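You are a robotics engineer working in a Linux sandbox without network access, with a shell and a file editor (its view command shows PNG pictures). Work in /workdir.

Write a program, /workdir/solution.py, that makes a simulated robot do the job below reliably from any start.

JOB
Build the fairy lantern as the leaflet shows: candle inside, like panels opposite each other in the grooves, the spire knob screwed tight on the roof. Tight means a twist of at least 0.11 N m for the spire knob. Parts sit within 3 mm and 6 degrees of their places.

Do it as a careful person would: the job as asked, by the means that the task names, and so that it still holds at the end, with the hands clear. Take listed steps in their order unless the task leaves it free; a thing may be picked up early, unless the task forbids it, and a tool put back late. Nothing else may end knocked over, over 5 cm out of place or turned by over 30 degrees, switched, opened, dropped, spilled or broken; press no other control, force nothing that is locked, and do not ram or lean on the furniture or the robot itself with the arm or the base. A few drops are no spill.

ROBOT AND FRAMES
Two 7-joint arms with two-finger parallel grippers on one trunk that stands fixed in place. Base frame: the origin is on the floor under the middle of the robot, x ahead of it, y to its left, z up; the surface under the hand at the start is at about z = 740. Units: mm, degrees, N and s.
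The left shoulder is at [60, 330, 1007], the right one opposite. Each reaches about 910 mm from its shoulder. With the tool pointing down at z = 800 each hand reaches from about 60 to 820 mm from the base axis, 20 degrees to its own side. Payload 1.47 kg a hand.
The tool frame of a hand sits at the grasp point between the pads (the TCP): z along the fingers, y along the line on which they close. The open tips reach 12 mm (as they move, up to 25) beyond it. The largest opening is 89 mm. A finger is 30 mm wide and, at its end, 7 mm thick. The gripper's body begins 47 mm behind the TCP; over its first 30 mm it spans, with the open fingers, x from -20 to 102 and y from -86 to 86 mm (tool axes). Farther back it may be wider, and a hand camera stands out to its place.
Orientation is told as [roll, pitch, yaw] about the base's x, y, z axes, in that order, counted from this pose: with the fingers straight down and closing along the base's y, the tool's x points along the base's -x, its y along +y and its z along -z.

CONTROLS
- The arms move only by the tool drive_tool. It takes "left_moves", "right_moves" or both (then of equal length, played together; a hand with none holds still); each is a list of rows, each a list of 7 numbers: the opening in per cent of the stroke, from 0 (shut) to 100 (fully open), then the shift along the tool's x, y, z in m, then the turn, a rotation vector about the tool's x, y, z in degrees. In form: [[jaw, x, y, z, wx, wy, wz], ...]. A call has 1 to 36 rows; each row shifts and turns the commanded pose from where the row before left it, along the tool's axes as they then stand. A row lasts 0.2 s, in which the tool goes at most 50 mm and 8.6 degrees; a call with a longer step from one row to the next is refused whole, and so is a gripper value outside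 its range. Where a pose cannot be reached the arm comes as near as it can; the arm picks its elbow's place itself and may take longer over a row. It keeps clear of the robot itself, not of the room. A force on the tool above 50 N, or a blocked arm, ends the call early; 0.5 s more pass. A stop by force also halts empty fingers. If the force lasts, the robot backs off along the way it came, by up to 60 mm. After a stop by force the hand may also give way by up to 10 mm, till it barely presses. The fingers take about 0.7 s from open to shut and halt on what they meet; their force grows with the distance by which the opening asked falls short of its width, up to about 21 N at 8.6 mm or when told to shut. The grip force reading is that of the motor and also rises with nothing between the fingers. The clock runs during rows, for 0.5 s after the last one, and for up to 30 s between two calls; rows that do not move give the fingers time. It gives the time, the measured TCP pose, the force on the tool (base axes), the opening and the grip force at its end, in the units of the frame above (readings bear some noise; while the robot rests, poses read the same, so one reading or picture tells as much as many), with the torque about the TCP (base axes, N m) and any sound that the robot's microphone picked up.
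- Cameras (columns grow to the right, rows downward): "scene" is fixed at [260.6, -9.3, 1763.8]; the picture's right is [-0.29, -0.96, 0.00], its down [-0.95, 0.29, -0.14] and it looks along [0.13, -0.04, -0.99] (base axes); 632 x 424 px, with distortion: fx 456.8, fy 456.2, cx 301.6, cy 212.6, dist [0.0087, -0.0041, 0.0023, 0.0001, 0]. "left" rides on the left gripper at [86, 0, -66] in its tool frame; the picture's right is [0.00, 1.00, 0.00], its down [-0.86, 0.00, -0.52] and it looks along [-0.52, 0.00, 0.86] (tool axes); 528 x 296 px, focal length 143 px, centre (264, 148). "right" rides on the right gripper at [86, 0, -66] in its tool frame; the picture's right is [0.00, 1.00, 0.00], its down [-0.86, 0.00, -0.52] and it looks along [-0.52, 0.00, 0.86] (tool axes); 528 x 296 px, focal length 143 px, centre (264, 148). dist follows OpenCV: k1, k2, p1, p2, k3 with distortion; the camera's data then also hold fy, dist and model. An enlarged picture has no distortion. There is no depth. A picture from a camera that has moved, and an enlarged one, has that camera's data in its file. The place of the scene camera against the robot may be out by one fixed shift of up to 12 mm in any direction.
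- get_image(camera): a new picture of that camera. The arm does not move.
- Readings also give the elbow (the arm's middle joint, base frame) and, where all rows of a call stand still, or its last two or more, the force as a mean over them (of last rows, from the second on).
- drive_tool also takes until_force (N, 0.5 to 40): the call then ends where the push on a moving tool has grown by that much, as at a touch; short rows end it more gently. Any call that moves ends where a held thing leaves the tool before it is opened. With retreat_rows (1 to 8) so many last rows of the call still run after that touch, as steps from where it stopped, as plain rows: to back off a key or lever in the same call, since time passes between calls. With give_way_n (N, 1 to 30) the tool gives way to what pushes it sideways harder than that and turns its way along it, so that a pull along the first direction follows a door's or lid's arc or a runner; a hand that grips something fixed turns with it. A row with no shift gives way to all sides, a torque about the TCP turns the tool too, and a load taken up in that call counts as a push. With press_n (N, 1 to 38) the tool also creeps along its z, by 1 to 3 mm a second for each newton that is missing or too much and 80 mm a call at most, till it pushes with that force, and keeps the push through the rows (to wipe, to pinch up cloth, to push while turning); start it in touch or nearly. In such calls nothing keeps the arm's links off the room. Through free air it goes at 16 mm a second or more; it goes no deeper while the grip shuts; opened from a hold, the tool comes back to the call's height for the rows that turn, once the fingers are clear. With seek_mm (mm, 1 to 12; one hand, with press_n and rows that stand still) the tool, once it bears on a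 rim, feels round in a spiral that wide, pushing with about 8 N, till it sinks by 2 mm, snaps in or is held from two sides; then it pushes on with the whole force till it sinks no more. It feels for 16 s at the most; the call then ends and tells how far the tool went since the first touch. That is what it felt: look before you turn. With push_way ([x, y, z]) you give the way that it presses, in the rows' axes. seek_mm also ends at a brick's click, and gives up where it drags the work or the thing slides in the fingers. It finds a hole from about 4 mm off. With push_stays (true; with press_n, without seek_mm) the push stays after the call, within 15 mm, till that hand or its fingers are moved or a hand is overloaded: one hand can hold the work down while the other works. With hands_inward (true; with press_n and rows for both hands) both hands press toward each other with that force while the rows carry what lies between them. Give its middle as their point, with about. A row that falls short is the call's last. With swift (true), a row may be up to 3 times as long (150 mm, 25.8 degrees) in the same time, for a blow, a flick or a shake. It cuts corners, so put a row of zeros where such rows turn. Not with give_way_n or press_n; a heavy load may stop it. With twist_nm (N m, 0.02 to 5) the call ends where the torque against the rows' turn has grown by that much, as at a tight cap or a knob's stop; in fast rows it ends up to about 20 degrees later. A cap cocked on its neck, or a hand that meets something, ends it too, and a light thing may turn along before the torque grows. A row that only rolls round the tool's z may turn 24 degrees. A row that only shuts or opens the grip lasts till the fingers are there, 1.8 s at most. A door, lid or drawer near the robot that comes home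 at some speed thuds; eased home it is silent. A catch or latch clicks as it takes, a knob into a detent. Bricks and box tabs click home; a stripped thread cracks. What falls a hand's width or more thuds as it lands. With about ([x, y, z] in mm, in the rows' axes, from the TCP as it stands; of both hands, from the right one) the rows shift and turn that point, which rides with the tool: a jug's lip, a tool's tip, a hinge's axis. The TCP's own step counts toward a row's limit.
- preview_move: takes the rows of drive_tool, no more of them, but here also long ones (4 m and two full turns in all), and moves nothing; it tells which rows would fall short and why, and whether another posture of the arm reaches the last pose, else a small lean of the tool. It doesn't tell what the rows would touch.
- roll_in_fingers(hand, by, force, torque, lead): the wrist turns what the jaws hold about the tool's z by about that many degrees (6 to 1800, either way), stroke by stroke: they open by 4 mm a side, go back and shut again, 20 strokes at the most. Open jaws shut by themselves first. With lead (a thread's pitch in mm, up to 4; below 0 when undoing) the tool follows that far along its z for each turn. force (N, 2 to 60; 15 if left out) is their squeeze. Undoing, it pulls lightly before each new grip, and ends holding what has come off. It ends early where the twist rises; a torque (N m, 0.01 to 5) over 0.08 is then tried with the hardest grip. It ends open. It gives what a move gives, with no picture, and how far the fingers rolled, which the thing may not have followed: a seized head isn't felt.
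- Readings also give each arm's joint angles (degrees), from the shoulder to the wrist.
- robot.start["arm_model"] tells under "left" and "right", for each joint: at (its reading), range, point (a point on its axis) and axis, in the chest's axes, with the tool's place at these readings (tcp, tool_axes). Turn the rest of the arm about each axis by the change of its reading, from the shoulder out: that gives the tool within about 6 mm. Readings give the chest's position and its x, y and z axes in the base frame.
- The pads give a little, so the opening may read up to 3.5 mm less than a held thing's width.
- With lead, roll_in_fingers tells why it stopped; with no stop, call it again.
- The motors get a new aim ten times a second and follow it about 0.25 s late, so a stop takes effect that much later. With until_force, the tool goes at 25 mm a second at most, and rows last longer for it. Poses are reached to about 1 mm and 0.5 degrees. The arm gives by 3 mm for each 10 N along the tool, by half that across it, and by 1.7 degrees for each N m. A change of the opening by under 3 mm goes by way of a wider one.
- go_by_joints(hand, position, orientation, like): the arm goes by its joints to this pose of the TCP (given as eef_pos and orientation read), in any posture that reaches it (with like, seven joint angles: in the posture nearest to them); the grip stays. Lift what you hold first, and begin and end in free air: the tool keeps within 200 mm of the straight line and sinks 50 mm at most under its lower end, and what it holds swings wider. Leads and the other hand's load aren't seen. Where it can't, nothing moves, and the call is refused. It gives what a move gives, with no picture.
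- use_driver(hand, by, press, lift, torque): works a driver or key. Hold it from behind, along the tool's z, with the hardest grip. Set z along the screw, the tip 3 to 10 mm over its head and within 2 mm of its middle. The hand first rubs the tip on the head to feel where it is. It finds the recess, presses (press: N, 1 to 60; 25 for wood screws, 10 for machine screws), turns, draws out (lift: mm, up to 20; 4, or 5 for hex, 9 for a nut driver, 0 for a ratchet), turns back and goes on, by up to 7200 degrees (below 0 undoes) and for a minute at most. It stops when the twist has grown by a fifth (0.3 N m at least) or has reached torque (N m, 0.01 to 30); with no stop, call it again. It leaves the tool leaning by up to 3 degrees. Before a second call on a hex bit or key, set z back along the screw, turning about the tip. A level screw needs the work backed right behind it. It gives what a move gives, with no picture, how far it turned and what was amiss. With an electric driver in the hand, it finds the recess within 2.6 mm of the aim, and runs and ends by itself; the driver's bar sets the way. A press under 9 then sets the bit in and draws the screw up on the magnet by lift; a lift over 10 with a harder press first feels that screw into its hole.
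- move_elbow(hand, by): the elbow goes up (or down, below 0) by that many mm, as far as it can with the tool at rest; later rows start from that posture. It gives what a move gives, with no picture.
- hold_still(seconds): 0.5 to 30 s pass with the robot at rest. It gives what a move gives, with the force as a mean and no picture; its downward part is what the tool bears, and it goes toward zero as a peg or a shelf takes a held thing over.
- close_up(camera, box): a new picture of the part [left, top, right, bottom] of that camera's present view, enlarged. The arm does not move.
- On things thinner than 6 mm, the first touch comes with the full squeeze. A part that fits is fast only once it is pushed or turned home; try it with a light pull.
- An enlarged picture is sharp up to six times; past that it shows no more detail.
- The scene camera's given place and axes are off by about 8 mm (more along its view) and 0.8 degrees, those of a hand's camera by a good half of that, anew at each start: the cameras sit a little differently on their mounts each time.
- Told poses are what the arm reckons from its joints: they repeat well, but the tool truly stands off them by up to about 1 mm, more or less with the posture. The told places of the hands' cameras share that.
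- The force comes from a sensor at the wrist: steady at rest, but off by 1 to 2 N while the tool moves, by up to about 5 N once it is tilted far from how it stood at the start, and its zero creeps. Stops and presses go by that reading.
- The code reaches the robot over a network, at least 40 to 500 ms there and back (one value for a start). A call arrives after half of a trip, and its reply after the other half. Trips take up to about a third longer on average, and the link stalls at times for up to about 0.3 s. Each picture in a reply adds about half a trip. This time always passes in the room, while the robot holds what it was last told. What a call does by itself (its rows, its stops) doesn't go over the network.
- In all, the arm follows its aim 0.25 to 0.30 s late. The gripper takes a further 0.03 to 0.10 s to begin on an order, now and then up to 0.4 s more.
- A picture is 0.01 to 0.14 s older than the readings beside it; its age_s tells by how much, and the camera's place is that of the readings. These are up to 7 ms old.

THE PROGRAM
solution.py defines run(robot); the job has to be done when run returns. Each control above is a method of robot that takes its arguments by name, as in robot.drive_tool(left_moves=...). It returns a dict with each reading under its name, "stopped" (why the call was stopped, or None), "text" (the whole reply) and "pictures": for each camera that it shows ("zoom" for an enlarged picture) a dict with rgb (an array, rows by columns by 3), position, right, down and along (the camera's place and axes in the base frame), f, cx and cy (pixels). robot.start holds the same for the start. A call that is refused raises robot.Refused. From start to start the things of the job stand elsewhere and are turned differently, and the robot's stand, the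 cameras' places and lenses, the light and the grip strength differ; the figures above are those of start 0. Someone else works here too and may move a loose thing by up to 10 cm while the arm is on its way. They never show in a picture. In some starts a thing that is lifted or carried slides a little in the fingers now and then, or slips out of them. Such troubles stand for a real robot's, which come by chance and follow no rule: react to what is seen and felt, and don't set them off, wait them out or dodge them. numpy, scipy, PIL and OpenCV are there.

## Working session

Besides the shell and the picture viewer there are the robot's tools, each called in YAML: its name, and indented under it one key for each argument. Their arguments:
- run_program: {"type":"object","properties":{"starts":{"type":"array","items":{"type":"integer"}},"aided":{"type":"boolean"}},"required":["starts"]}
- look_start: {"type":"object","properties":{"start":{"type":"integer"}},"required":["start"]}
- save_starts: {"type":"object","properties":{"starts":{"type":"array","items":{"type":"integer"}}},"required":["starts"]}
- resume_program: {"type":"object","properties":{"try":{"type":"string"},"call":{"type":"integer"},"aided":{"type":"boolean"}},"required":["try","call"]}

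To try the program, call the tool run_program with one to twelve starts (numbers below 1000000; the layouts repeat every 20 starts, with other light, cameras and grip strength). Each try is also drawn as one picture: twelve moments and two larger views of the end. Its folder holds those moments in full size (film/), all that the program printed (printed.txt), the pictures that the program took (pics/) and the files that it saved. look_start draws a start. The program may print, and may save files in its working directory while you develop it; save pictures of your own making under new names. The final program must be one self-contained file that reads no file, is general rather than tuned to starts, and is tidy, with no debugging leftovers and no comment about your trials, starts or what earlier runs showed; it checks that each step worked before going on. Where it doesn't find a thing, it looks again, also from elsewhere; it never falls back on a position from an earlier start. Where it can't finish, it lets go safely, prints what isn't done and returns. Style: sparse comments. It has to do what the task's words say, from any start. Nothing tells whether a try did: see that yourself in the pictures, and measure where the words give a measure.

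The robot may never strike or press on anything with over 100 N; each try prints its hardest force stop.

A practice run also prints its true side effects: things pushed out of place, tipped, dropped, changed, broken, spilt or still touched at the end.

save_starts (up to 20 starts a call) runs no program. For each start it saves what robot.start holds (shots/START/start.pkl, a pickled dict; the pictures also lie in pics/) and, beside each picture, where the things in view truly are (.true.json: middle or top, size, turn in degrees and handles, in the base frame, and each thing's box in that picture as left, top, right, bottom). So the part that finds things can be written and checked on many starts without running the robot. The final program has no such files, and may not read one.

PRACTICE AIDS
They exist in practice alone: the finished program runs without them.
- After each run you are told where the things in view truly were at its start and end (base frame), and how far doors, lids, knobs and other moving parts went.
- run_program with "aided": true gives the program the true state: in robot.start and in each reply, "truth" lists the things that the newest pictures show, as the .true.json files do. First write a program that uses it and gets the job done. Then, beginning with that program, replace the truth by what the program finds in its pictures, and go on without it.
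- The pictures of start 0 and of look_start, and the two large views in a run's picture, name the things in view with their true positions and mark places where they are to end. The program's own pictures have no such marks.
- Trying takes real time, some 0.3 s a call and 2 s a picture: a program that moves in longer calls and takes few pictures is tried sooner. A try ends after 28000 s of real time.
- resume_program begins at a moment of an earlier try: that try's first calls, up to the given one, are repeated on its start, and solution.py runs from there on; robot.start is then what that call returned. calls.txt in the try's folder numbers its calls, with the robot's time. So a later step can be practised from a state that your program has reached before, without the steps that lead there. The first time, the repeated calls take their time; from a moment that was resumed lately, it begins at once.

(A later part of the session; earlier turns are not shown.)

```bash
cd /workdir; cat dev/src/f_job.py
```

```text
# ---------------------------------------------------------------- the job

# The places on the base, in the leaflet's order.
STEPS = {
    CANDLE: [pose(Z * (BASE.height - RECESS_DEPTH))],
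    POST: [pose((*q * POST_PITCH / 2, BASE.height - TENON)) for q in QUADRANTS],
    MOON: [pose((side * POST_PITCH / 2, 0, BASE.height)) for side in (1, -1)],
    STAR: [pose((0, side * POST_PITCH / 2, BASE.height), rot(Z * 90)) for side in (1, -1)],
    ROOF: [pose(Z * POST.height)],
    KNOB: [pose(Z * (POST.height + ROOF_TOP))],
}

# A part is gripped at `height` on its axis, `depth` beyond the TCP, and built in with the hand pitched by up to
# `pitch`. It meets its place `entry` mm above it. As it may have slid, a second try counts within `slack`.
# Where it sticks, the aim is nudged by `play` along its x and y.
Handling = collections.namedtuple("Handling", "height depth width pitch entry slack play")
HANDLING = {
    CANDLE: Handling(22, 14, 37, 80, RECESS_DEPTH, 10, (2.0, 2.0)),
    POST: Handling(88, 10, 18, 30, TENON, 3.5, (2.2, 2.2)),
    MOON: Handling(84, 10, 3.2, 30, 110, 20, (1.2, 1.5)),
    STAR: Handling(84, 10, 3.2, 30, 110, 20, (1.2, 1.5)),
    ROOF: Handling(50, 16, 30, 30, TENON, 6, (1.8, 1.8)),
    KNOB: Handling(7.5, 19, 27, 0, 8, 12, (1.5, 1.5)),
}
NUDGES = np.array([(0, 0), (0, 0), (1, 0), (-1, 0), (0, 1), (0, -1)])
# A panel sways across its plane on the way down, so that an edge that rides on a rib drops into the groove.
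SWAY = ((92, 0), (82, 2.5), (62, -2.5), (50, 0))
STANDOFF, DRAG, RELAY = pose(-Z * 70), 70, 60
THREAD, LEAD, STROKE_TURN = 6.0, 1.0, 300
TIGHT, TIGHT_ENOUGH = 0.22, 0.13

# A plan that is not direct first gets a better grip on the part.
Plan = collections.namedtuple("Plan", "cost arm part grip grasp place direct")


class Grip:
    """A way to take a part, with the tool's poses in the part's frame.

    The fingers go `extra` mm deeper unless they meet what the part lies on, and close to `jaw`.
    `relay` is the least cost of getting a better grip from this one.
    """

    def __init__(self, kind, grasp, cost, width, direct, extra=0.0, jaw=0.0):
        self.grasps = [turn @ grasp for turn in turns(kind)]
        self.cost, self.width, self.direct, self.extra, self.jaw = cost, width, direct, extra, jaw
        self.opening = width + (12 if extra else 20)
        if kind.symmetry:
            self.relay = RELAY if extra and second_grasps(kind, grasp, width) else NEVER
        else:
            self.relay = RELAY + 2 * lean(standing(grasp))


def grasp_of(kind, pitch=0):
    """The usual grasp; the finger tips stay above what the part is to stand on."""
    handling, R = HANDLING[kind], tool_axes(90 if kind.symmetry else 0, pitch)
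    sin, cos = abs(R[2, 0]), abs(R[2, 2])
    hang = 18 * sin + (tip_reach(handling.width) - handling.depth) * cos + 1.5
    return pose(Z * max(handling.height, hang + RECESS_DEPTH * (kind is CANDLE)) - handling.depth * R[:, 2], R)


def standing(grasp):
    """The attitude nearest to upright in which a part so grasped gets down to the board."""
    pitch = np.degrees(np.arctan2(grasp[2, 0], -grasp[2, 2]))
    return tool_axes(0, np.clip(pitch, -30, 78)) @ grasp[:3, :3].T


def leaves_room(kind, first, width, second):
    """Whether a hand that holds a part, open by `width`, leaves room for the other to grasp it too."""
    pairs = itertools.product((fingers(round(width)), HAND), (fingers(round(HANDLING[kind].width + 20)), HAND))
    return 60 < angle_between(first[:3, 2], second[:3, 2]) < 140 and all(
        gap(one, first, other, second) > 4 for one, other in pairs)


def second_grasps(kind, first, width):
    return [grasp for grasp in (turn @ grasp_of(kind) for turn in turns(kind)) if leaves_room(kind, first, width, grasp)]


@functools.lru_cache(None)
def grips(kind):
    """Easiest first. A fallen post or panel is taken from the side, a panel also gently by its edges."""
    width, across = HANDLING[kind].width, kind.corners[:, 1].max()
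    pitches = [0] + [sign * pitch for pitch in (15, 30, 50, 70, 80, 90, 110, 125) for sign in (1, -1)]
    ways = [Grip(kind, grasp_of(kind, pitch), abs(pitch) / 3, width, abs(pitch) <= HANDLING[kind].pitch)
            for pitch in pitches]
    for height, pitch, sign in itertools.product((28, 48, 68), (65, 90, 115, 135), (1, -1)):
        cost = 20 + (height + abs(pitch - 90)) / 3
        if kind in RACK_DEPTH:
            R, depth = tool_axes(90, sign * pitch), tip_reach(width) + max(0, across - 10)
            ways.append(Grip(kind, pose(Z * height - depth * R[:, 2], R), cost, width, False, extra=12))
        if kind in PANELS:
            R, depth = tool_axes(0, sign * pitch), tip_reach(2 * across)
            ways.append(Grip(kind, pose(Z * height - depth * R[:, 2], R), cost + 15, 2 * across, False, extra=10,
                             jaw=2 * across - 5))
    return sorted((way for way in ways if way.direct or way.relay < NEVER), key=lambda way: way.cost)


def squared(part):
    """A part's pose; that of a round one is turned so that its y axis is level."""
    if part.kind.symmetry:
        return part.pose
    axis = part.pose[:3, 2] if lean(part.pose) > 8 else Z
    return pose(part.middle - axis * part.kind.middle[2], rot_between(Z, axis) @ rot(Z * heading(axis)))


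def misplacement(kind, T, place):
    """How far a pose is from a place, in mm at its middle and in degrees."""
    between = inv(place) @ T
    yaw = wrap(heading(between[:3, 0]), kind.symmetry) if kind.symmetry else 0.0
    return norm(carry(between, kind.middle) - kind.middle), np.hypot(lean(between), yaw)


class Job(Bench):

    def __init__(self, robot):
        super().__init__(robot)
        self.current, self.failures = None, collections.Counter()

    def vacant(self, kind):
        return [place for place in STEPS[kind] if not any(part.place is place for part in self.parts)]

    def undone(self):
        return [kind for kind in STEPS if self.vacant(kind)]

    def loose(self, kind):
        """The parts of a kind that are not built in; those that are in the way on the base come first."""
        parts = [part for part in self.parts if part.kind is kind and part.place is None]
        return [part for part in parts if norm(part.middle[:2] - self.base.pose[:2, 3]) < 75] or parts

    # ------------------------------------------------------------ planning

    def pick_cost(self, arm, part, grip, T):
        cost = self.cost(arm, shifted(T, Z * 2), grip.opening, part) + 40 * abs(T[2, 1]) * (not grip.extra)
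        return cost + (cost < NEVER and 0.3 * self.cost(arm, T @ STANDOFF, grip.opening, part))

    def put_cost(self, arm, part, T):
        handling = HANDLING[part.kind]
        cost = self.cost(arm, T, handling.width + 20, part)
        return cost + (cost < NEVER and sum(0.3 * self.cost(arm, other, handling.width + 20, part)
                                           for other in (shifted(T, Z * (handling.entry + 14)), T @ STANDOFF)))

    def relay_cost(self, arm, part, grip):
        """What a better grip costs: a round part is stood up on the board, any other is handed over."""
        grasp = grip.grasps[0]
        costs = [0] if part.kind.symmetry else (self.put_cost(arm, part, T @ grasp) for T in self.free_spots(part, grasp))
        return grip.relay + min(costs, default=NEVER) + self.failures[part]

    def plan(self, parts, places):
        """The easiest way to fill the hardest of the places."""
        kind, best = parts[0].kind, [Plan(NEVER, *[None] * 6)] * len(places)
        for grip, arm in itertools.product(grips(kind), self.arms):
            if all(plan.cost < grip.cost + 3 for plan in best):
                break
            picks = [(self.pick_cost(arm, part, grip, squared(part) @ grasp) + self.failures[arm, part]
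                      + 2 * self.failures[arm, part, grip], part, grasp) for part in parts for grasp in grip.grasps]
            cost, part, grasp = min(picks, key=lambda pick: pick[0])
            cost += grip.cost + arm.parked
            for k, place in enumerate(places):
                direct = relay = NEVER
                if cost < best[k].cost and grip.direct and not (kind is POST and lean(part.pose) > 10):
                    direct = cost + min(self.put_cost(arm, part, self.base.pose @ place @ other) for other in grip.grasps)
                if cost + grip.relay < min(direct, best[k].cost):
                    relay = cost + self.relay_cost(arm, part, grip)
                if min(direct, relay) < best[k].cost:
                    best[k] = Plan(min(direct, relay), arm, part, grip, grasp, place, direct <= relay)
        return max(best, key=lambda plan: plan.cost)

    def drags(self, part):
        """Ways to put shut fingers on a part and slide it toward the open, with the hand upright or leaning ahead."""
        obstacles = self.others(part) + [fixture for fixture in self.fixtures if fixture is not self.board]
        front = carry(self.board[1], self.board[0].corners)[:, 0].min()
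        x, y, z = carry(part.pose, part.kind.rough.middle)
        column = np.linspace((x, y, z), (x, y, z + 80), 81)
        top = column[np.argmax(part.kind.distance(carry(inv(part.pose), column)) > 4)]
        for bearing in range(0, 360, 30):
            way = rot(Z * bearing) @ X * DRAG
            room = [min(gap(part.kind, shifted(part.pose, way * share), *obstacle) for obstacle in obstacles)
                    for share in (0.2, 0.6, 1)]
            crowding = 40 * np.exp(-np.array(room) / 20).sum() + 5 * max(0, min(front + 20, x) - x - way[0])
            for arm, yaw, tilt in itertools.product(self.arms, range(0, 360, 90), (0, 20, 35)):
                R = rot(np.cross(Z, unit(way)) * tilt) @ tool_axes(bearing + yaw)
                tips = fingers(0).corners @ R.T
                T = pose(top - R[:, 2] * tip_reach(0) * (1, 1, 0) - Z * tips[:, 2].min(), R)
                yield crowding + tilt / 3 + sum(self.cost(arm, S, 0, part) for S in (T, shifted(T, way))), arm, T, way

    # ------------------------------------------------------------ picking

    def choose(self, parts, places):
        """Makes the best plan the current one. A part that lies too close to something is dragged clear."""
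        plan, part = self.plan(parts, places), parts[0]
        if plan.arm:
            self.current = plan
            return plan
        self.current = None
        self.failures.clear()
        cost, arm, T, way = min(self.drags(part), key=lambda drag: drag[0])
        if cost < NEVER and (part.kind.symmetry == 0 or lean(part.pose) > 20):
            arm.jaw = 0
            self.travel(arm, T @ pose(-Z * 40))
            arm.move(T, step=10, rest=1)
            if arm.feel(shifted(T, -Z * 16), force=4):
                arm.drag(way)
            arm.move(arm.aim @ STANDOFF, step=15)
        raise Lost(part, "lay where no hand could take it")

    def fetch(self, kind):
        """Takes hold of a loose part and leaves the plan for it in `current`."""
        if not self.loose(kind):
            self.take_stock(self.survey())
        if not self.loose(kind):
            raise Trouble(f"a {kind.name} is nowhere to be seen")
        plan = self.choose(self.loose(kind), self.vacant(kind))
        views = self.examine(plan.arm, plan.part)
        plan = self.choose([plan.part], [plan.place])
        arm, part = plan.arm, plan.part
        part.pose, arm.jaw = squared(part), plan.grip.opening
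        self.travel(arm, part.pose @ plan.grasp @ STANDOFF)
        fit = Fit(kind, part.pose, views + [arm.look(part.corners)], [2] * 6, spread=1.5,
                  **self.setting(kind, part, part.pose))
        if fit.scores[-1] < max(0.15, 0.4 * fit.score):
            raise Lost(part, "is not where it was")
        part.pose = part.origin = fit.pose
        self.seize(arm, part, fit.pose, plan.grip, plan.grasp)
        if not self.on_stud(part):
            arm.move(shifted(arm.aim, 30 * (part.pose[:3, 2] if lean(part.pose) < 8 else Z)), step=8)
            self.check_grip(arm)

    def seize(self, arm, part, T, grip, grasp):
        """Closes in on a part that has the pose T, and grips it."""
        goal = T @ grasp
        arm.move(goal @ pose(-Z * 60))
        if arm.feel(goal @ pose(Z * grip.extra), force=4 if grip.extra else 6):
            if not grip.extra or (inv(goal) @ arm.aim)[2, 3] < -2:
                arm.move(arm.aim @ STANDOFF, step=15)
                raise Lost(part, "was in the fingers' way")
            arm.move(arm.aim @ pose(Z * (tip_reach(grip.opening) - tip_reach(grip.width))))
        arm.grip(grip.jaw)
        if not grip.width - 3 < arm.opening < grip.width + 2:
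            self.let_go(arm)
            raise Lost(part, "was not gripped well")
        error = inv(arm.tool) @ goal
        arm.load, arm.width = part, arm.opening
        arm.hold = pose(error[:3, 3] * (1, 0, 1), rot(rotvec(error) * Y)) @ inv(grasp)

    def let_go(self, arm):
        self.others()
        arm.load = None
        arm.grip(min(STROKE, arm.opening + 20))
        arm.move(arm.aim @ STANDOFF, step=15)

    def meetings(self, giver, taker, grip):
        """Ways to hold a part above the base with both hands leaning alike, each to its own side."""
        part, given = giver.load, inv(giver.hold)
        for grasp, yaw, roll in itertools.product(second_grasps(part.kind, given, giver.width), (0, -30, 30), (90, -90)):
            down, side = unit(grasp[:3, 2] + given[:3, 2]), unit(grasp[:3, 2] - given[:3, 2])
            R = rot(Z * (yaw + 90 - 90 * giver.outward)) @ DOWN @ np.array([np.cross(side, down), side, down])
            T = pose(carry(self.base.pose, Z * 215) - R @ part.kind.middle, R)
            aside = T @ grasp @ pose(-Z * 120, rot(Z * roll))
            cost = self.cost(giver, T @ given, giver.width) - 20 * aside[2, 0] + sum(
                self.cost(taker, S, grip.opening, part) for S in (aside, T @ grasp))
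            if cost < NEVER / 2:
                yield cost, T, grasp, aside

    def hand_over(self, giver):
        """Has the other hand take the part in the usual way; returns whether there was a way."""
        part, taker, grip = giver.load, self.partner(giver), grips(giver.load.kind)[0]
        meeting = min(self.meetings(giver, taker, grip), key=lambda meeting: meeting[0], default=None)
        if not meeting:
            return False
        _, T, grasp, aside = meeting
        self.travel(giver, T @ inv(giver.hold))
        taker.jaw = grip.opening
        self.cross(taker, aside)
        views = [taker.look(part.corners)]
        taker.move(T @ grasp @ STANDOFF, step=15, rest=2)
        views.append(taker.look(part.corners))
        hand = [(shape, giver.tool) for shape in (fingers(round(giver.width)), HAND)]
        guesses = [giver.tool @ giver.hold @ pose(Z * along) for along in (0, -10, 10, -20, 20)]
        fit = best_fit(part.kind, guesses, views, [5, 5, 5, 8, 8, 8], others=hand)
        self.check_grip(giver)
        if fit.score < GLIMPSED:
            return False
        giver.hold = inv(giver.tool) @ fit.pose
        if not leaves_room(part.kind, inv(giver.hold), giver.width, grasp):
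            raise Trouble("the hands would be in each other's way")
        self.seize(taker, part, fit.pose, grip, grasp)
        self.let_go(giver)
        giver.move(giver.aim @ STANDOFF)
        self.current = self.current._replace(arm=taker, grip=grip, direct=True)
        return True

    # ------------------------------------------------------------ putting

    def track_base(self, views):
        guess, freedom = at_height(self.base.pose, self.board_z), [3, 3, 0.5, 0.01, 0.01, 3]
        options = self.setting(BASE, self.base, guess)
        fit = Fit(BASE, guess, views, freedom, spread=1.5, **options)
        if fit.score < 0.55:
            fit = max(fit, best_fit(BASE, [guess], views, freedom, **options), key=lambda fit: fit.score)
        if fit.score < 0.4:
            raise Lost(self.base, "is not where it was")
        self.base.pose = fit.pose

    def track_load(self, arm, view, pushed):
        """Sees whether the part has slid down in the fingers, or given way in them when it was pushed."""
        part = arm.load
        options = dict(frame=arm.tool @ pose(Z * HANDLING[part.kind].depth), others=self.others(part), spread=1.2)
        fits = [Fit(part.kind, shifted(part.pose, -Z * drop), [view],
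                    [0.3, 0.3, 1.0 if drop or pushed else 0.4, 0.2, 3 if pushed else 0.4, 0.3], **options)
                for drop in sorted(range(-6 * pushed, 19, 3), key=abs)]
        scores = np.array([fit.score for fit in fits])
        least_slide = np.argmax(scores >= scores.max() - 0.18 * np.ptp(scores))
        arm.hold = inv(arm.tool) @ fits[least_slide].pose

    def put(self, arm, place):
        """Lowers the held part into its place and keeps hold of it."""
        part, handling = arm.load, HANDLING[arm.load.kind]
        if part.kind is KNOB:
            yaw = self.stroke_start(arm) - yaw_and_tip(self.base.pose @ place @ inv(arm.hold))[0]
            turned = place @ pose(R=rot(Z * yaw))
        else:
            turned = min((place @ turn for turn in turns(part.kind)),
                         key=lambda T: self.put_cost(arm, part, self.base.pose @ T @ inv(arm.hold)))

        def goal(height, nudge=(0, 0)):
            return shifted(self.base.pose @ turned @ pose((*nudge, 0)) @ inv(arm.hold), Z * height)

        def short():
            self.check_grip(arm)
            return arm.tool[2, 3] - goal(0)[2, 3]

        hover = handling.entry + 14
        self.travel(arm, goal(hover))
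        for attempt, nudge in enumerate(NUDGES * handling.play):
            self.others()
            view = arm.look(np.vstack([part.corners, self.base.corners]))
            self.track_load(arm, view, pushed=attempt > 0)
            self.track_base([view])
            arm.move(goal(hover - 6, nudge), step=15, rest=1)
            sway = [goal(height, nudge + (aside, 0)) for height, aside in SWAY if part.kind in PANELS]
            arm.feel(goal(-12, nudge), via=sway)
            if part.kind in (CANDLE, POST, ROOF) and 2.5 < short() < 24:
                arm.press()
            if short() < (handling.slack if attempt or part.kind is KNOB else 2.5):
                return
            arm.move(at_height(arm.aim, goal(hover)[2, 3]), step=10, rest=3)
        raise Trouble(f"a {part.kind.name} does not go into its place")

    def fit_in_place(self, part, place, views, freedom=(0.7, 0.7, 0.4, 1, 1, 1)):
        return best_fit(part.kind, [self.base.pose @ place], views, freedom, others=self.others(part),
                        sunk=max(0.0, BASE.height - place[2, 3]))

    def inspect(self, arm, part, place):
        """Counts a part as built in only once it is seen in its place; returns the views."""
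        part.place, part.pose = None, self.base.pose @ place
        views = self.look_round(arm, part, np.vstack([part.corners, self.base.corners]))
        self.track_base(views)
        there, free = self.fit_in_place(part, place, views), self.fit_in_place(part, place, views, (3, 3, 5, 4, 4, 4))
        fit = there if there.score > free.score - 0.08 else free
        if fit.score < FOUND:
            raise Lost(part, "is not in its place")
        part.pose = fit.pose
        distance, angle = misplacement(part.kind, fit.pose, self.base.pose @ place)
        if distance > 2.8 or angle > 5.5:
            raise Askew(f"a {part.kind.name} sits {distance:.1f} mm and {angle:.1f} degrees off")
        part.place = place
        return views

    def review(self, arm, views, latest):
        """Inspects again each built part that should show in the views and does not."""
        for part, place in [(part, part.place) for part in self.parts if part.place is not None]:
            fit = self.fit_in_place(part, place, views)
            if fit.seen > 100 and fit.score < 0.38:
                try:
                    self.inspect(arm, part, place)
                except Askew:
                    if part.kind is POST and latest.kind in PANELS:  # the panel wedges it and has to come out
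                        part.place, latest.place = place, None
                    raise

    def free_spots(self, part, grasp):
        """Poses for a part on the board round the base: standing if it is round, or as it lay."""
        attitude = part.origin[:3, :3] if part.kind.symmetry else standing(grasp)
        obstacles = self.others(part) + [fixture for fixture in self.fixtures if fixture is not self.board]
        for bearing, radius in itertools.product(range(0, 360, 45), (130, 190)):
            spot = carry(self.base.pose, rot(Z * bearing) @ X * radius)
            patch = prism([(part.kind.radius, part.kind.radius, self.board_z - 5)], spot)
            if self.board[0].distance(carry(inv(self.board[1]), patch)).max() < 0:
                for R in (rot(Z * yaw) @ attitude for yaw in range(0, 360, 45)):
                    T = pose(spot - R @ part.kind.middle * (1, 1, 0) - Z * (part.kind.corners @ R[2]).min(), R)
                    if all(gap(part.kind, T, *obstacle) > 25 for obstacle in obstacles):
                        yield T

    def set_down(self, arm, spots):
        part = arm.load
        spot = min(spots, default=part.origin, key=lambda T: self.put_cost(arm, part, T @ inv(arm.hold)))
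        goal = spot @ inv(arm.hold)
        self.travel(arm, shifted(goal, Z * 30))
        arm.feel(shifted(goal, -Z * 6), force=4)
        self.let_go(arm)

    # ------------------------------------------------------------ screwing

    def on_stud(self, part):
        return part.kind is KNOB and misplacement(KNOB, part.pose, self.base.pose @ STEPS[KNOB][0])[0] < THREAD + 3

    def stroke_start(self, arm):
        return arm.linkage.bearing(self.base.pose) + STROKE_TURN / 2 + 180 * arm.outward

    def twist(self, arm):
        arm.drive([arm.row()] * 3)
        return arm.moment[2]

    def stroke(self, arm, at):
        """Turns the knob through the poses at(degrees), slowly where it resists; returns whether it got tight."""
        zero, turned, twists = self.twist(arm), 0, [0.0]
        while turned < STROKE_TURN:
            if len(twists) > 3 and max(twists[-3:]) < 0.04 or turned == 0:
                if not arm.move(*map(at, np.linspace(turned, STROKE_TURN, 14)[1:]), twist_nm=0.06):
                    return False
                turned, twists = (yaw_and_tip(at(0))[0] - yaw_and_tip(arm.tool)[0] + 20) % 360 - 20, [0.0]
            self.check_grip(arm)
            turned += 4
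            arm.move(at(turned))
            twists.append(self.twist(arm) - zero)
            if twists[-1] > TIGHT or sum(twist > TIGHT_ENOUGH for twist in twists) > 8:  # a weak grip slips round
                arm.move(at(turned - 4))
                return True
        return False

    def screw(self, arm):
        """Turns the knob down, stroke by stroke, until it is tight."""
        knob, grasp, start = arm.load, inv(arm.hold), self.stroke_start(arm)
        *axis, seat = (self.base.pose @ STEPS[KNOB][0])[:3, 3]
        height = (arm.aim @ arm.hold)[2, 3]

        def at(turn):
            T = pose((*axis, max(height - LEAD * turn / 360, seat - 0.5))) @ grasp
            return twisted(T, np.r_[0, 0, 0, Z * (start - turn - yaw_and_tip(T)[0])], np.r_[axis, 0])

        for done in range(1, 13):
            if arm.off(at(0)) > 10:
                arm.grip(HANDLING[KNOB].width + 14)
                arm.move(at(0), rest=1)
                arm.grip(0)
            if self.stroke(arm, at):
                return self.let_go(arm)
            self.check_grip(arm)
            height, grasp = seat + THREAD - done * LEAD * STROKE_TURN / 360, grasp_of(KNOB)
        self.let_go(arm)
        raise Lost(knob, "does not get tight")

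    # ------------------------------------------------------------ the whole

    def step(self, kind):
        if not any(arm.load for arm in self.arms):
            self.fetch(kind)
        _, arm, part, _, _, place, direct = self.current
        if not direct and not (kind.symmetry and self.hand_over(arm)):
            self.failures[part] += RELAY
            return self.set_down(arm, self.free_spots(part, inv(arm.hold)))
        arm = self.current.arm
        if not self.on_stud(part):
            self.put(arm, place)
        if kind is KNOB:
            self.screw(arm)
        else:
            self.let_go(arm)
        self.review(arm, self.inspect(arm, part, place), part)

    def build(self):
        self.explore()
        tries, lost = collections.Counter(), None
        while undone := self.undone():
            kind = undone[0]
            tries[kind] += 1
            if tries[kind] > len(STEPS[kind]) + 10:
                raise Trouble(f"a {kind.name} cannot be built in")
            try:
                if lost and not any(arm.load is lost for arm in self.arms):
                    self.find_again(lost, [self.base.pose @ place for place in STEPS.get(lost.kind, ())])
                lost = None
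                self.step(kind)
            except Trouble as trouble:
                print(f"Trying again: {trouble}.")
                lost = trouble.part if isinstance(trouble, Lost) else lost
                if self.current:
                    _, arm, part, grip, *_ = self.current
                    for key in (arm, part), (arm, part, grip):
                        self.failures[key] = 4 * self.failures[key] + 2

    def finish(self):
        for arm in self.arms:
            with contextlib.suppress(Trouble):
                if arm.load:
                    self.set_down(arm, [arm.load.origin])
            with contextlib.suppress(Trouble):
                if not arm.parked:
                    self.park(arm)


def run(robot):
    job = Job(robot)
    try:
        job.build()
        print("The lantern is built.")
    except (Trouble, robot.Refused) as trouble:
        undone = ", ".join(kind.name for kind in job.undone())
        print(f"Stopped, as {trouble}. Not done: {undone}.")
    job.finish()
```

```bash
cd /workdir; cat dev/src/e_bench.py
```

```text
# ---------------------------------------------------------------- the bench

HIGH = 1090.0
BENCH = (120, 780, -600, 560)
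STATIONS = {"left": ((500, 380), (350, 230), (500, 80)), "right": ((430, -370), (500, -220), (360, -70))}
NUMBERS = {ROOF: 1, POST: 4, MOON: 2, STAR: 2, KNOB: 1, CANDLE: 1}
RACK_DEPTH = {POST: 11.0, MOON: 17.0, STAR: 17.0}
SURE, FOUND, GLIMPSED = 0.72, 0.5, 0.3
NEVER = 1000.0


class Part:
    """A part where it was last seen; `place` is where it belongs on the base, once it is built in."""

    def __init__(self, kind, T):
        self.kind, self.pose, self.place, self.origin = kind, T, None, T

    @property
    def middle(self):
        return carry(self.pose, self.kind.middle)

    @property
    def corners(self):
        return carry(self.pose, self.kind.corners)


def gap(a, A, b, B):
    """About the distance between two placed shapes."""
    rough = norm(carry(A, a.middle) - carry(B, b.middle)) - a.radius - b.radius
    if rough > 60:
        return rough
    between = inv(A) @ B
    return min(a.distance(carry(between, b.point)).min(), b.distance(carry(inv(between), a.point)).min())


def turns(kind):
    """The turns that leave a part as it is."""
    round_z = [pose(R=rot(Z * angle)) for angle in range(0, 360, kind.symmetry or 30)]
    return round_z + [kind.flip @ turn for turn in round_z if kind is POST]


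def resting(kind, R, z):
    return pose(Z * (z - (kind.corners @ R[2]).min()), R)


def right_way_up(kind, T, views):
    """A post is the same either way up; a fallen panel shows which is its foot by its cut-outs."""
    def solid(S):
        points = carry(S, kind.cutouts)
        return sum(sample(view.map(kind.colours), view.project(points)).sum() for view in views)

    if kind is POST:
        return min(T, T @ kind.flip, key=lean)
    return min(T, T @ kind.flip, key=solid) if len(kind.cutouts) and lean(T) > 30 else T


def turned_over(kind, T, tilt, count):
    """An upright pose tilted in `count` directions about the part's body."""
    body = carry(T, kind.rough.middle)
    return [twisted(T, np.r_[0, 0, 0, rot(Z * 360 * k / count) @ X * tilt], body) for k in range(count)]


class Bench:
    """Knows what stands where, and takes the arms about between it."""

    def __init__(self, robot):
        self.robot, self.arms = robot, [Arm(robot, "left"), Arm(robot, "right")]
        self.base, self.parts, self.board, self.board_z = None, [], None, TABLE_Z + BOARD_THICKNESS
        self.mirages = []
        feet = [arm.linkage.points[0, :2] for arm in self.arms] + [(-40, 0)]
        self.fixtures = [(COLUMN, pose((*foot, TABLE_Z))) for foot in feet]

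    def partner(self, arm):
        return self.arms[arm is self.arms[0]]

    def others(self, *but):
        for arm in self.arms:
            if arm.load:
                arm.load.pose = arm.tool @ arm.hold
        for part in self.parts:
            if part.place is not None:
                part.pose = self.base.pose @ part.place
        return [(part.kind, part.pose) for part in self.parts if part not in but]

    def setting(self, kind, part, T):
        """What hides a loose part at a pose, and what moves with it, as options of a fit."""
        built = [other for other in self.parts if other.place is not None and kind is BASE]
        return dict(others=self.others(part, *built), riders=[(other.kind, other.place) for other in built],
                    sunk=RACK_DEPTH.get(kind, 0) * (lean(T) < 45))

    # ------------------------------------------------------------ moving

    def cost(self, arm, T, opening, but=None):
        """How awkward a tool pose is: near a joint's limit, an obstacle or the other arm, or behind the board."""
        hand = (fingers(round(opening)), HAND)
        corners = carry(T, np.vstack([piece.corners for piece in hand]))
        if corners[:, 2].min() < TABLE_Z:
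            return NEVER
        gaps = [min(gap(piece, T, shape, S) for piece in hand)
                for shape, S in self.others(but, arm.load) + self.fixtures]
        gaps = np.array(gaps + [corners[:, 2].min() - TABLE_Z])
        margin = arm.linkage.posture(T)[1] if gaps.min() > 0 else 0
        if margin < 5:
            return NEVER
        other = self.partner(arm)
        parked = np.linspace(other.linkage.points[0], self.parking(other)[:3, 3], 12)
        room = norm((carry(T, [(0, 0, 0), (0, 0, -250)])[:, None] - parked)[..., :2]).min()
        outward = norm((T @ arm.mount)[:2, 3] - self.base.pose[:2, 3]) - norm(T[:2, 3] - self.base.pose[:2, 3])
        across = -arm.outward * arm.linkage.bearing(T) - 55
        back = carry(self.board[1], self.board[0].corners)[:, 0].max() if self.board else BENCH[1]
        behind = (corners[:, 0] - back - 0.3 * (corners[:, 2] - TABLE_Z)).max()
        excess = np.maximum(0, [(45 - margin) / 6, (200 - room) / 3.5, across / 6, behind / 8])
        return 20 * np.exp(-gaps / 8).sum() + excess @ excess + 0.04 * outward

    def clear_heights(self, arm, way, floor, reach):
        """For each pose, the height at which the hand and its load pass over what stands within reach of them."""
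        carried = [fingers(round(arm.width) if arm.load else 0).point, HAND.point]
        if arm.load:
            carried.append(carry(arm.hold, arm.load.kind.point[::5]))
        points = np.array([carry(at_height(T, 0), np.vstack(carried)) for T in way])
        top = np.full(points.shape[:2], floor)
        self.others()
        for part in self.parts:
            if part is not arm.load:
                may_move = part.place is None and part.kind not in (BASE, *RACK_DEPTH)
                radius = norm((part.corners - part.middle)[:, :2]).max() + max(reach, 110 * may_move)
                near = norm((points - part.middle)[..., :2]) < radius
                top[near] = np.maximum(top[near], part.corners[:, 2].max())
        return (top - points[..., 2]).max(1) + 25

    def low_way(self, arm, way):
        """Carries a load no higher than it has to go."""
        all_known = len(self.parts) > sum(NUMBERS.values())
        heights = self.clear_heights(arm, way, self.board_z + (20 if all_known else POST.height), 30)
        heights = maximum_filter1d(heights, 3)
        heights[[0, -1]] = np.maximum(heights[[0, -1]], (way[0][2, 3], way[-1][2, 3]))
        heights = np.minimum(np.maximum.accumulate(heights), np.maximum.accumulate(heights[::-1])[::-1])
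        return list(map(at_height, way, heights))

    def travel(self, arm, goal):
        """Up, across and down, with the other arm out of the way."""
        if not self.partner(arm).parked:
            self.park(self.partner(arm))
        self.cross(arm, goal)

    def cross(self, arm, goal):
        """Goes straight, or by joints where that keeps the elbow from wandering."""
        def way():
            return [arm.aim] + arm.line(arm.aim, goal, arm.joints, 25)[0]

        def above(T, room=0):
            return at_height(T, max(T[2, 3], clear + room))

        arm.parked, clear = False, self.clear_heights(arm, way(), TABLE_Z + 100, 200).max()
        joints, margin = arm.linkage.posture(above(goal, 50))
        far = not arm.load and margin > 10 and np.abs(joints - arm.joints).max() > 70
        for by_joints in (far, not far):
            try:
                if by_joints:
                    if arm.aim[2, 3] < clear + 49:
                        arm.move(above(arm.aim, 50))
                    arm.swing(above(goal, 50))
                    stopped = arm.move(goal, rest=2)
                elif arm.load:
                    stopped = arm.move(*self.low_way(arm, way()), goal, rest=2, step=30)
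                else:
                    stopped = arm.move(above(arm.aim), above(goal), goal, rest=2, step=45)
            except self.robot.Refused:
                continue
            self.check_grip(arm)
            if not stopped and arm.off(goal) < 8:
                return
            arm.aim = arm.tool
        raise OutOfReach(f"the {arm.side} arm does not reach its goal")

    def check_grip(self, arm):
        if arm.load and arm.opening < max(arm.jaw + 1.2, arm.width - 6):
            self.others()
            part, arm.load = arm.load, None
            raise Lost(part, "slipped out of the fingers")

    def parking(self, arm):
        if arm.outward > 0:
            return pose((430, 620, HIGH), tool_axes(180))
        return pose((520, min(-340, self.base.pose[1, 3] - 430) if self.base else -340, HIGH), tool_axes(180))

    def park(self, arm):
        self.cross(arm, self.parking(arm))
        arm.parked = True

    def wake(self):
        for arm in self.arms:
            arm.move(at_height(arm.tool, HIGH))
            arm.swing(self.parking(arm))
            arm.parked = True

    # ------------------------------------------------------------ looking

    def pictures(self, arm, viewpoints, points, margin=20.0):
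        """Yields a view of the points from each viewpoint that the arm gets to."""
        if not arm.load:
            arm.jaw = STROKE
        for T in viewpoints:
            if arm.linkage.posture(T)[1] >= 5:
                with contextlib.suppress(OutOfReach):
                    self.travel(arm, T)
                    yield arm.look(points, margin)

    def survey(self):
        """Pictures of the whole bench from above."""
        return [view for arm in self.arms for x, y in STATIONS[arm.side]
                for view in self.pictures(arm, [arm.aiming_at(np.array([x, y, TABLE_Z]), 430, 90, 30)],
                                          prism([(330, 200, TABLE_Z)], (450, y - 20)), 0)]

    def look_round(self, arm, part, points, count=2, distance=270.0):
        """Views of the points from viewpoints that show a part from different sides."""
        options, others = [], self.others(part, arm.load)
        outline = carry(part.pose, part.kind.rough.point)
        for yaw, pitch in itertools.product(range(15, 360, 30), (0, 30, -15)):
            T = arm.aiming_at(part.middle, distance, yaw, pitch)
            eye, hidden = (T @ arm.mount)[:3, 3], np.zeros(len(outline), bool)
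            for shape, S in others:
                hidden |= shape.blocks(carry(inv(S), eye), carry(inv(S), outline))
            turn = abs(wrap(yaw - yaw_and_tip(arm.aim)[0]))
            cost = self.cost(arm, T, STROKE) + 20 * hidden.mean() + 0.01 * turn + 12 * bool(pitch)
            options.append((cost, eye - part.middle, T))
        chosen = []
        for cost, side, T in sorted(options, key=lambda option: option[0]):
            if cost < NEVER and all(angle_between(side, earlier) > 28 for earlier, _ in chosen):
                chosen.append((side, T))
        views = list(itertools.islice(self.pictures(arm, [T for _, T in chosen[:count + 2]], points), count))
        if not views:
            raise Trouble(f"a {part.kind.name} cannot be seen from near")
        return views

    def rests(self, kind, fallen):
        """The poses in which a loose part may rest, apart from where."""
        levels = [self.board_z + 2 * (kind in RACK_DEPTH)] + [TABLE_Z] * (kind.symmetry == 0)
        if kind.symmetry == 0:
            attitudes = [np.eye(3)] + [rot(Z * yaw) @ rot(X * 90) for yaw in range(0, 360, 60)]
        else:
            attitudes = [rot(Z * yaw) for yaw in range(0, kind.symmetry, 30 if kind is POST else 10)]
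        if fallen:
            levels = [TABLE_Z, self.board_z, self.board_z + 10, self.board_z + BASE.height]
            edges = {POST: [np.eye(3)], ROOF: [np.eye(3), rot(Z * 45)]}.get(kind, [np.eye(3), rot(X * 90)])
            attitudes += [rot(Z * yaw) @ rot(Y * tilt) @ edge for edge in edges if kind.symmetry
                          for tilt in (20, 40, 60, 75, 90) for yaw in range(0, 360 if tilt < 90 else 180, 15)]
        return [resting(kind, R, z) for R in attitudes for z in levels]

    def recognise(self, kind, guess, views, but=None):
        """The best fit of a loose part near a guess, which may have it turned wrongly."""
        views = [view for view in views if view.shows(carry(guess, kind.rough.corners)).mean() > 0.4] or views
        options, others = self.setting(kind, but, guess), []
        freedom = [10, 10, 10, 15, 15, 15] if lean(guess) > 8 else [10, 10, 5, 4, 4, 15]
        if kind.symmetry == 0:
            upright = pose(carry(guess, kind.rough.middle) - kind.rough.middle)
            others = [upright, *turned_over(kind, upright, 35, 6), *turned_over(kind, upright, 90, 10)]
            freedom = [10, 10, 10, 20, 20, 20]
        elif kind is POST:
            others = [guess @ pose(R=rot(Z * yaw)) for yaw in (22, 45, 68)]
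        fit = best_fit(kind, [guess], views, freedom, **options)
        if others and fit.score < SURE:
            fit = best_fit(kind, [fit.pose, *others], views, freedom, **options)
        fit.pose = right_way_up(kind, fit.pose, views)
        return fit

    def spot(self, kind, views, count, region=BENCH, lost=None, guesses=()):
        """The poses of up to `count` parts of a kind that are not known yet, best first."""
        known, fallen = self.setting(kind, lost, np.eye(4))["others"], lost not in (None, self.base)

        def is_new(T):
            return all(shape.distance(carry(inv(S) @ T, [kind.rough.middle]))[0] > (8 if shape is kind else 1.5)
                       for shape, S in known)

        def trust(fit):
            doubts = sum(norm(carry(fit.pose, kind.middle) - spot) < 20 for spot in self.mirages)
            return fit.score - 0.15 * (doubts + (fallen and len(fit.scores) == 1))

        candidates = [T for _, T in search(kind, views, self.rests(kind, fallen), region, known) if is_new(T)]
        fits = [self.recognise(kind, T, views, lost) for T in [*guesses, *candidates[:count + 3 + 6 * fallen]]]
        ranked = sorted(((trust(fit), fit.pose) for fit in fits if trust(fit) > FOUND and is_new(fit.pose)),
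                        key=lambda entry: -entry[0])
        return [T for _, T in apart(ranked, kind, 15)[:count]]

    def take_stock(self, views):
        for kind, number in NUMBERS.items():
            missing = number - sum(part.kind is kind for part in self.parts)
            if missing:
                self.parts += [Part(kind, T) for T in self.spot(kind, views, missing)]

    def examine(self, arm, part):
        """Measures a loose part from near; returns the views."""
        views = self.look_round(arm, part, part.corners)
        fit = self.recognise(part.kind, part.pose, views, part)
        if fit.score < FOUND or fit.scores.min() < 0.45 * fit.score:
            self.mirages.append(part.middle)
            raise Lost(part, "is not where it was")
        part.pose = fit.pose
        return views

    def find_again(self, part, guesses=()):
        """Looks round where a part was, then over the whole bench."""
        (x, y), before = part.middle[:2], part.pose
        arm = min(self.arms, key=lambda arm: abs(y - 0.8 * arm.linkage.points[0, 1]) + 400 * bool(arm.load))
        part.pose = pose((x, y, self.board_z), rot(Z * heading(before[:3, 0])))
        views = self.look_round(arm, part, prism([(150, 150, self.board_z + 20)], (x, y)), count=3, distance=330)
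        found = self.spot(part.kind, views, 1, (x - 190, x + 190, y - 190, y + 190), part, guesses)
        found = found or self.spot(part.kind, self.survey(), 1, lost=part)
        if not found:
            self.mirages.clear()
            raise Lost(part, "is nowhere to be seen")
        part.pose = found[0]
        if part is self.base:
            part.pose = max((found[0] @ turn for turn in turns(BASE)), key=lambda T: T[:3, 0] @ before[:3, 0])

    # ------------------------------------------------------------ getting to know the bench

    def explore(self):
        self.wake()
        for _ in range(2):
            views = self.survey()
            for arm in self.arms:
                arm.balance = board_balance([view for view in views if view.arm is arm])
            found = self.spot(BASE, views, 1)
            if found:
                break
        else:
            raise Trouble("the base is nowhere to be seen")
        self.base = Part(BASE, found[0])
        self.parts.append(self.base)
        for arm in self.arms[::-1]:
            self.calibrate(arm)
        self.board_z = self.base.pose[2, 3]
        self.take_stock(views)
        self.board = find_board(views, self.base.pose)
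        self.fixtures.append(self.board)
        self.fixtures += self.racks()

    def racks(self):
        """The racks of the posts and of the panels, as blocks round the feet of what stands in them."""
        feet = collections.defaultdict(list)
        for part in self.parts:
            if part.kind in RACK_DEPTH and lean(part.pose) < 15:
                depth, half = RACK_DEPTH[part.kind], part.kind.corners.max(0) + 10
                foot = pose((*part.pose[:2, 3], self.board_z), rot(Z * heading(part.pose[:3, 0])))
                feet[depth].append(carry(foot, prism([(max(half[0], 19), half[1], z) for z in (-5, depth)])))
        return [(Shape([np.vstack(corners)], spacing=8), np.eye(4)) for corners in feet.values()]

    def calibrate(self, arm):
        """Finds how the camera sits on the hand, from views of the base at many turns of the wrist."""
        for _ in range(3):
            top, viewpoints = carry(self.base.pose, Z * BASE.height), []
            for turn, pitch, distance, aside in ((45, 0, 220, 0), (135, 0, 200, 110), (135, 0, 200, -110),
                                                 (130, 0, 85, 0), (130, 30, 140, 0), (230, 30, 140, 0),
                                                 (225, 0, 220, 0), (310, 0, 85, 0)):
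                R = tool_axes(arm.linkage.bearing(pose(top)) + arm.outward * turn, pitch)
                viewpoints.append(pose(top + R @ (0, aside, -distance), R))
            views = list(self.pictures(arm, viewpoints, self.base.corners))
            level = pose(self.base.pose[:3, 3], rot(Z * wrap(heading(self.base.pose[:3, 0]), 90)))
            arm.mount = MOUNT
            fit = Fit(BASE, level, views, [20, 20, 10, 0.1, 0.1, 10], spread=7, calibrate=True)
            if abs(fit.pose[2, 3] - self.board_z) < 4:
                arm.mount = MOUNT
                fit = Fit(BASE, at_height(fit.pose, self.board_z), views, [20, 20, 0.2, 0.1, 0.1, 10], spread=7,
                          calibrate=True)
            if fit.scores.min() > FOUND:
                self.base.pose = fit.pose
                return
            arm.mount = MOUNT
            self.find_again(self.base)
        raise Trouble(f"the {arm.side} camera does not show the base well")


def board_balance(views):
    """Channel gains that make the board grey: it is the bluest of the bright things."""
    pixels = np.vstack([view.rgb[::3, ::3].reshape(-1, 3) for view in views]) + 1
    pixels = pixels[(pixels.min(1) > np.percentile(pixels.min(1), 60)) & (pixels.max(1) < 250)]
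    blueness = pixels[:, 2] / pixels[:, 0]
    pixels = pixels[blueness > 0.96 * np.percentile(blueness, 90)]
    return np.median(pixels[:, 1:2] / pixels, axis=0)


def find_board(views, base):
    """The board as a box: the bright grey patch round the base."""
    step, z = 2.0, base[2, 3]
    grid = np.mgrid[BENCH[0]:BENCH[1]:step, BENCH[2]:BENCH[3]:step, z:z + 1].transpose(1, 2, 3, 0)[:, :, 0]
    votes = np.zeros(grid.shape[:2])
    for view in views:
        pixels = view.project(grid)
        inside = ((pixels > 0) & (pixels < view.size - 1)).all(-1)
        bright = sample(view.rgb[..., 2], pixels) > 0.55 * np.median(view.rgb[..., 0])
        votes += inside * bright * (sample(view.map(("grey",)), pixels) - 0.5)
    _, labels = cv2.connectedComponents(cv2.morphologyEx((votes > 0.1).astype(np.uint8), cv2.MORPH_OPEN, np.ones((3, 3))))
    near = labels[(norm(grid - base[:3, 3]) < 130) & (labels > 0)]
    patch = grid[labels == np.bincount(near, minlength=1).argmax()][:, :2]
    middle, size, angle = cv2.minAreaRect(patch.astype(np.float32))
    box = prism([(size[0] / 2 + 3, size[1] / 2 + 3, height) for height in (TABLE_Z - 5, z)])
    return Shape([box], spacing=4), pose((*middle, 0), rot(Z * angle))
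```

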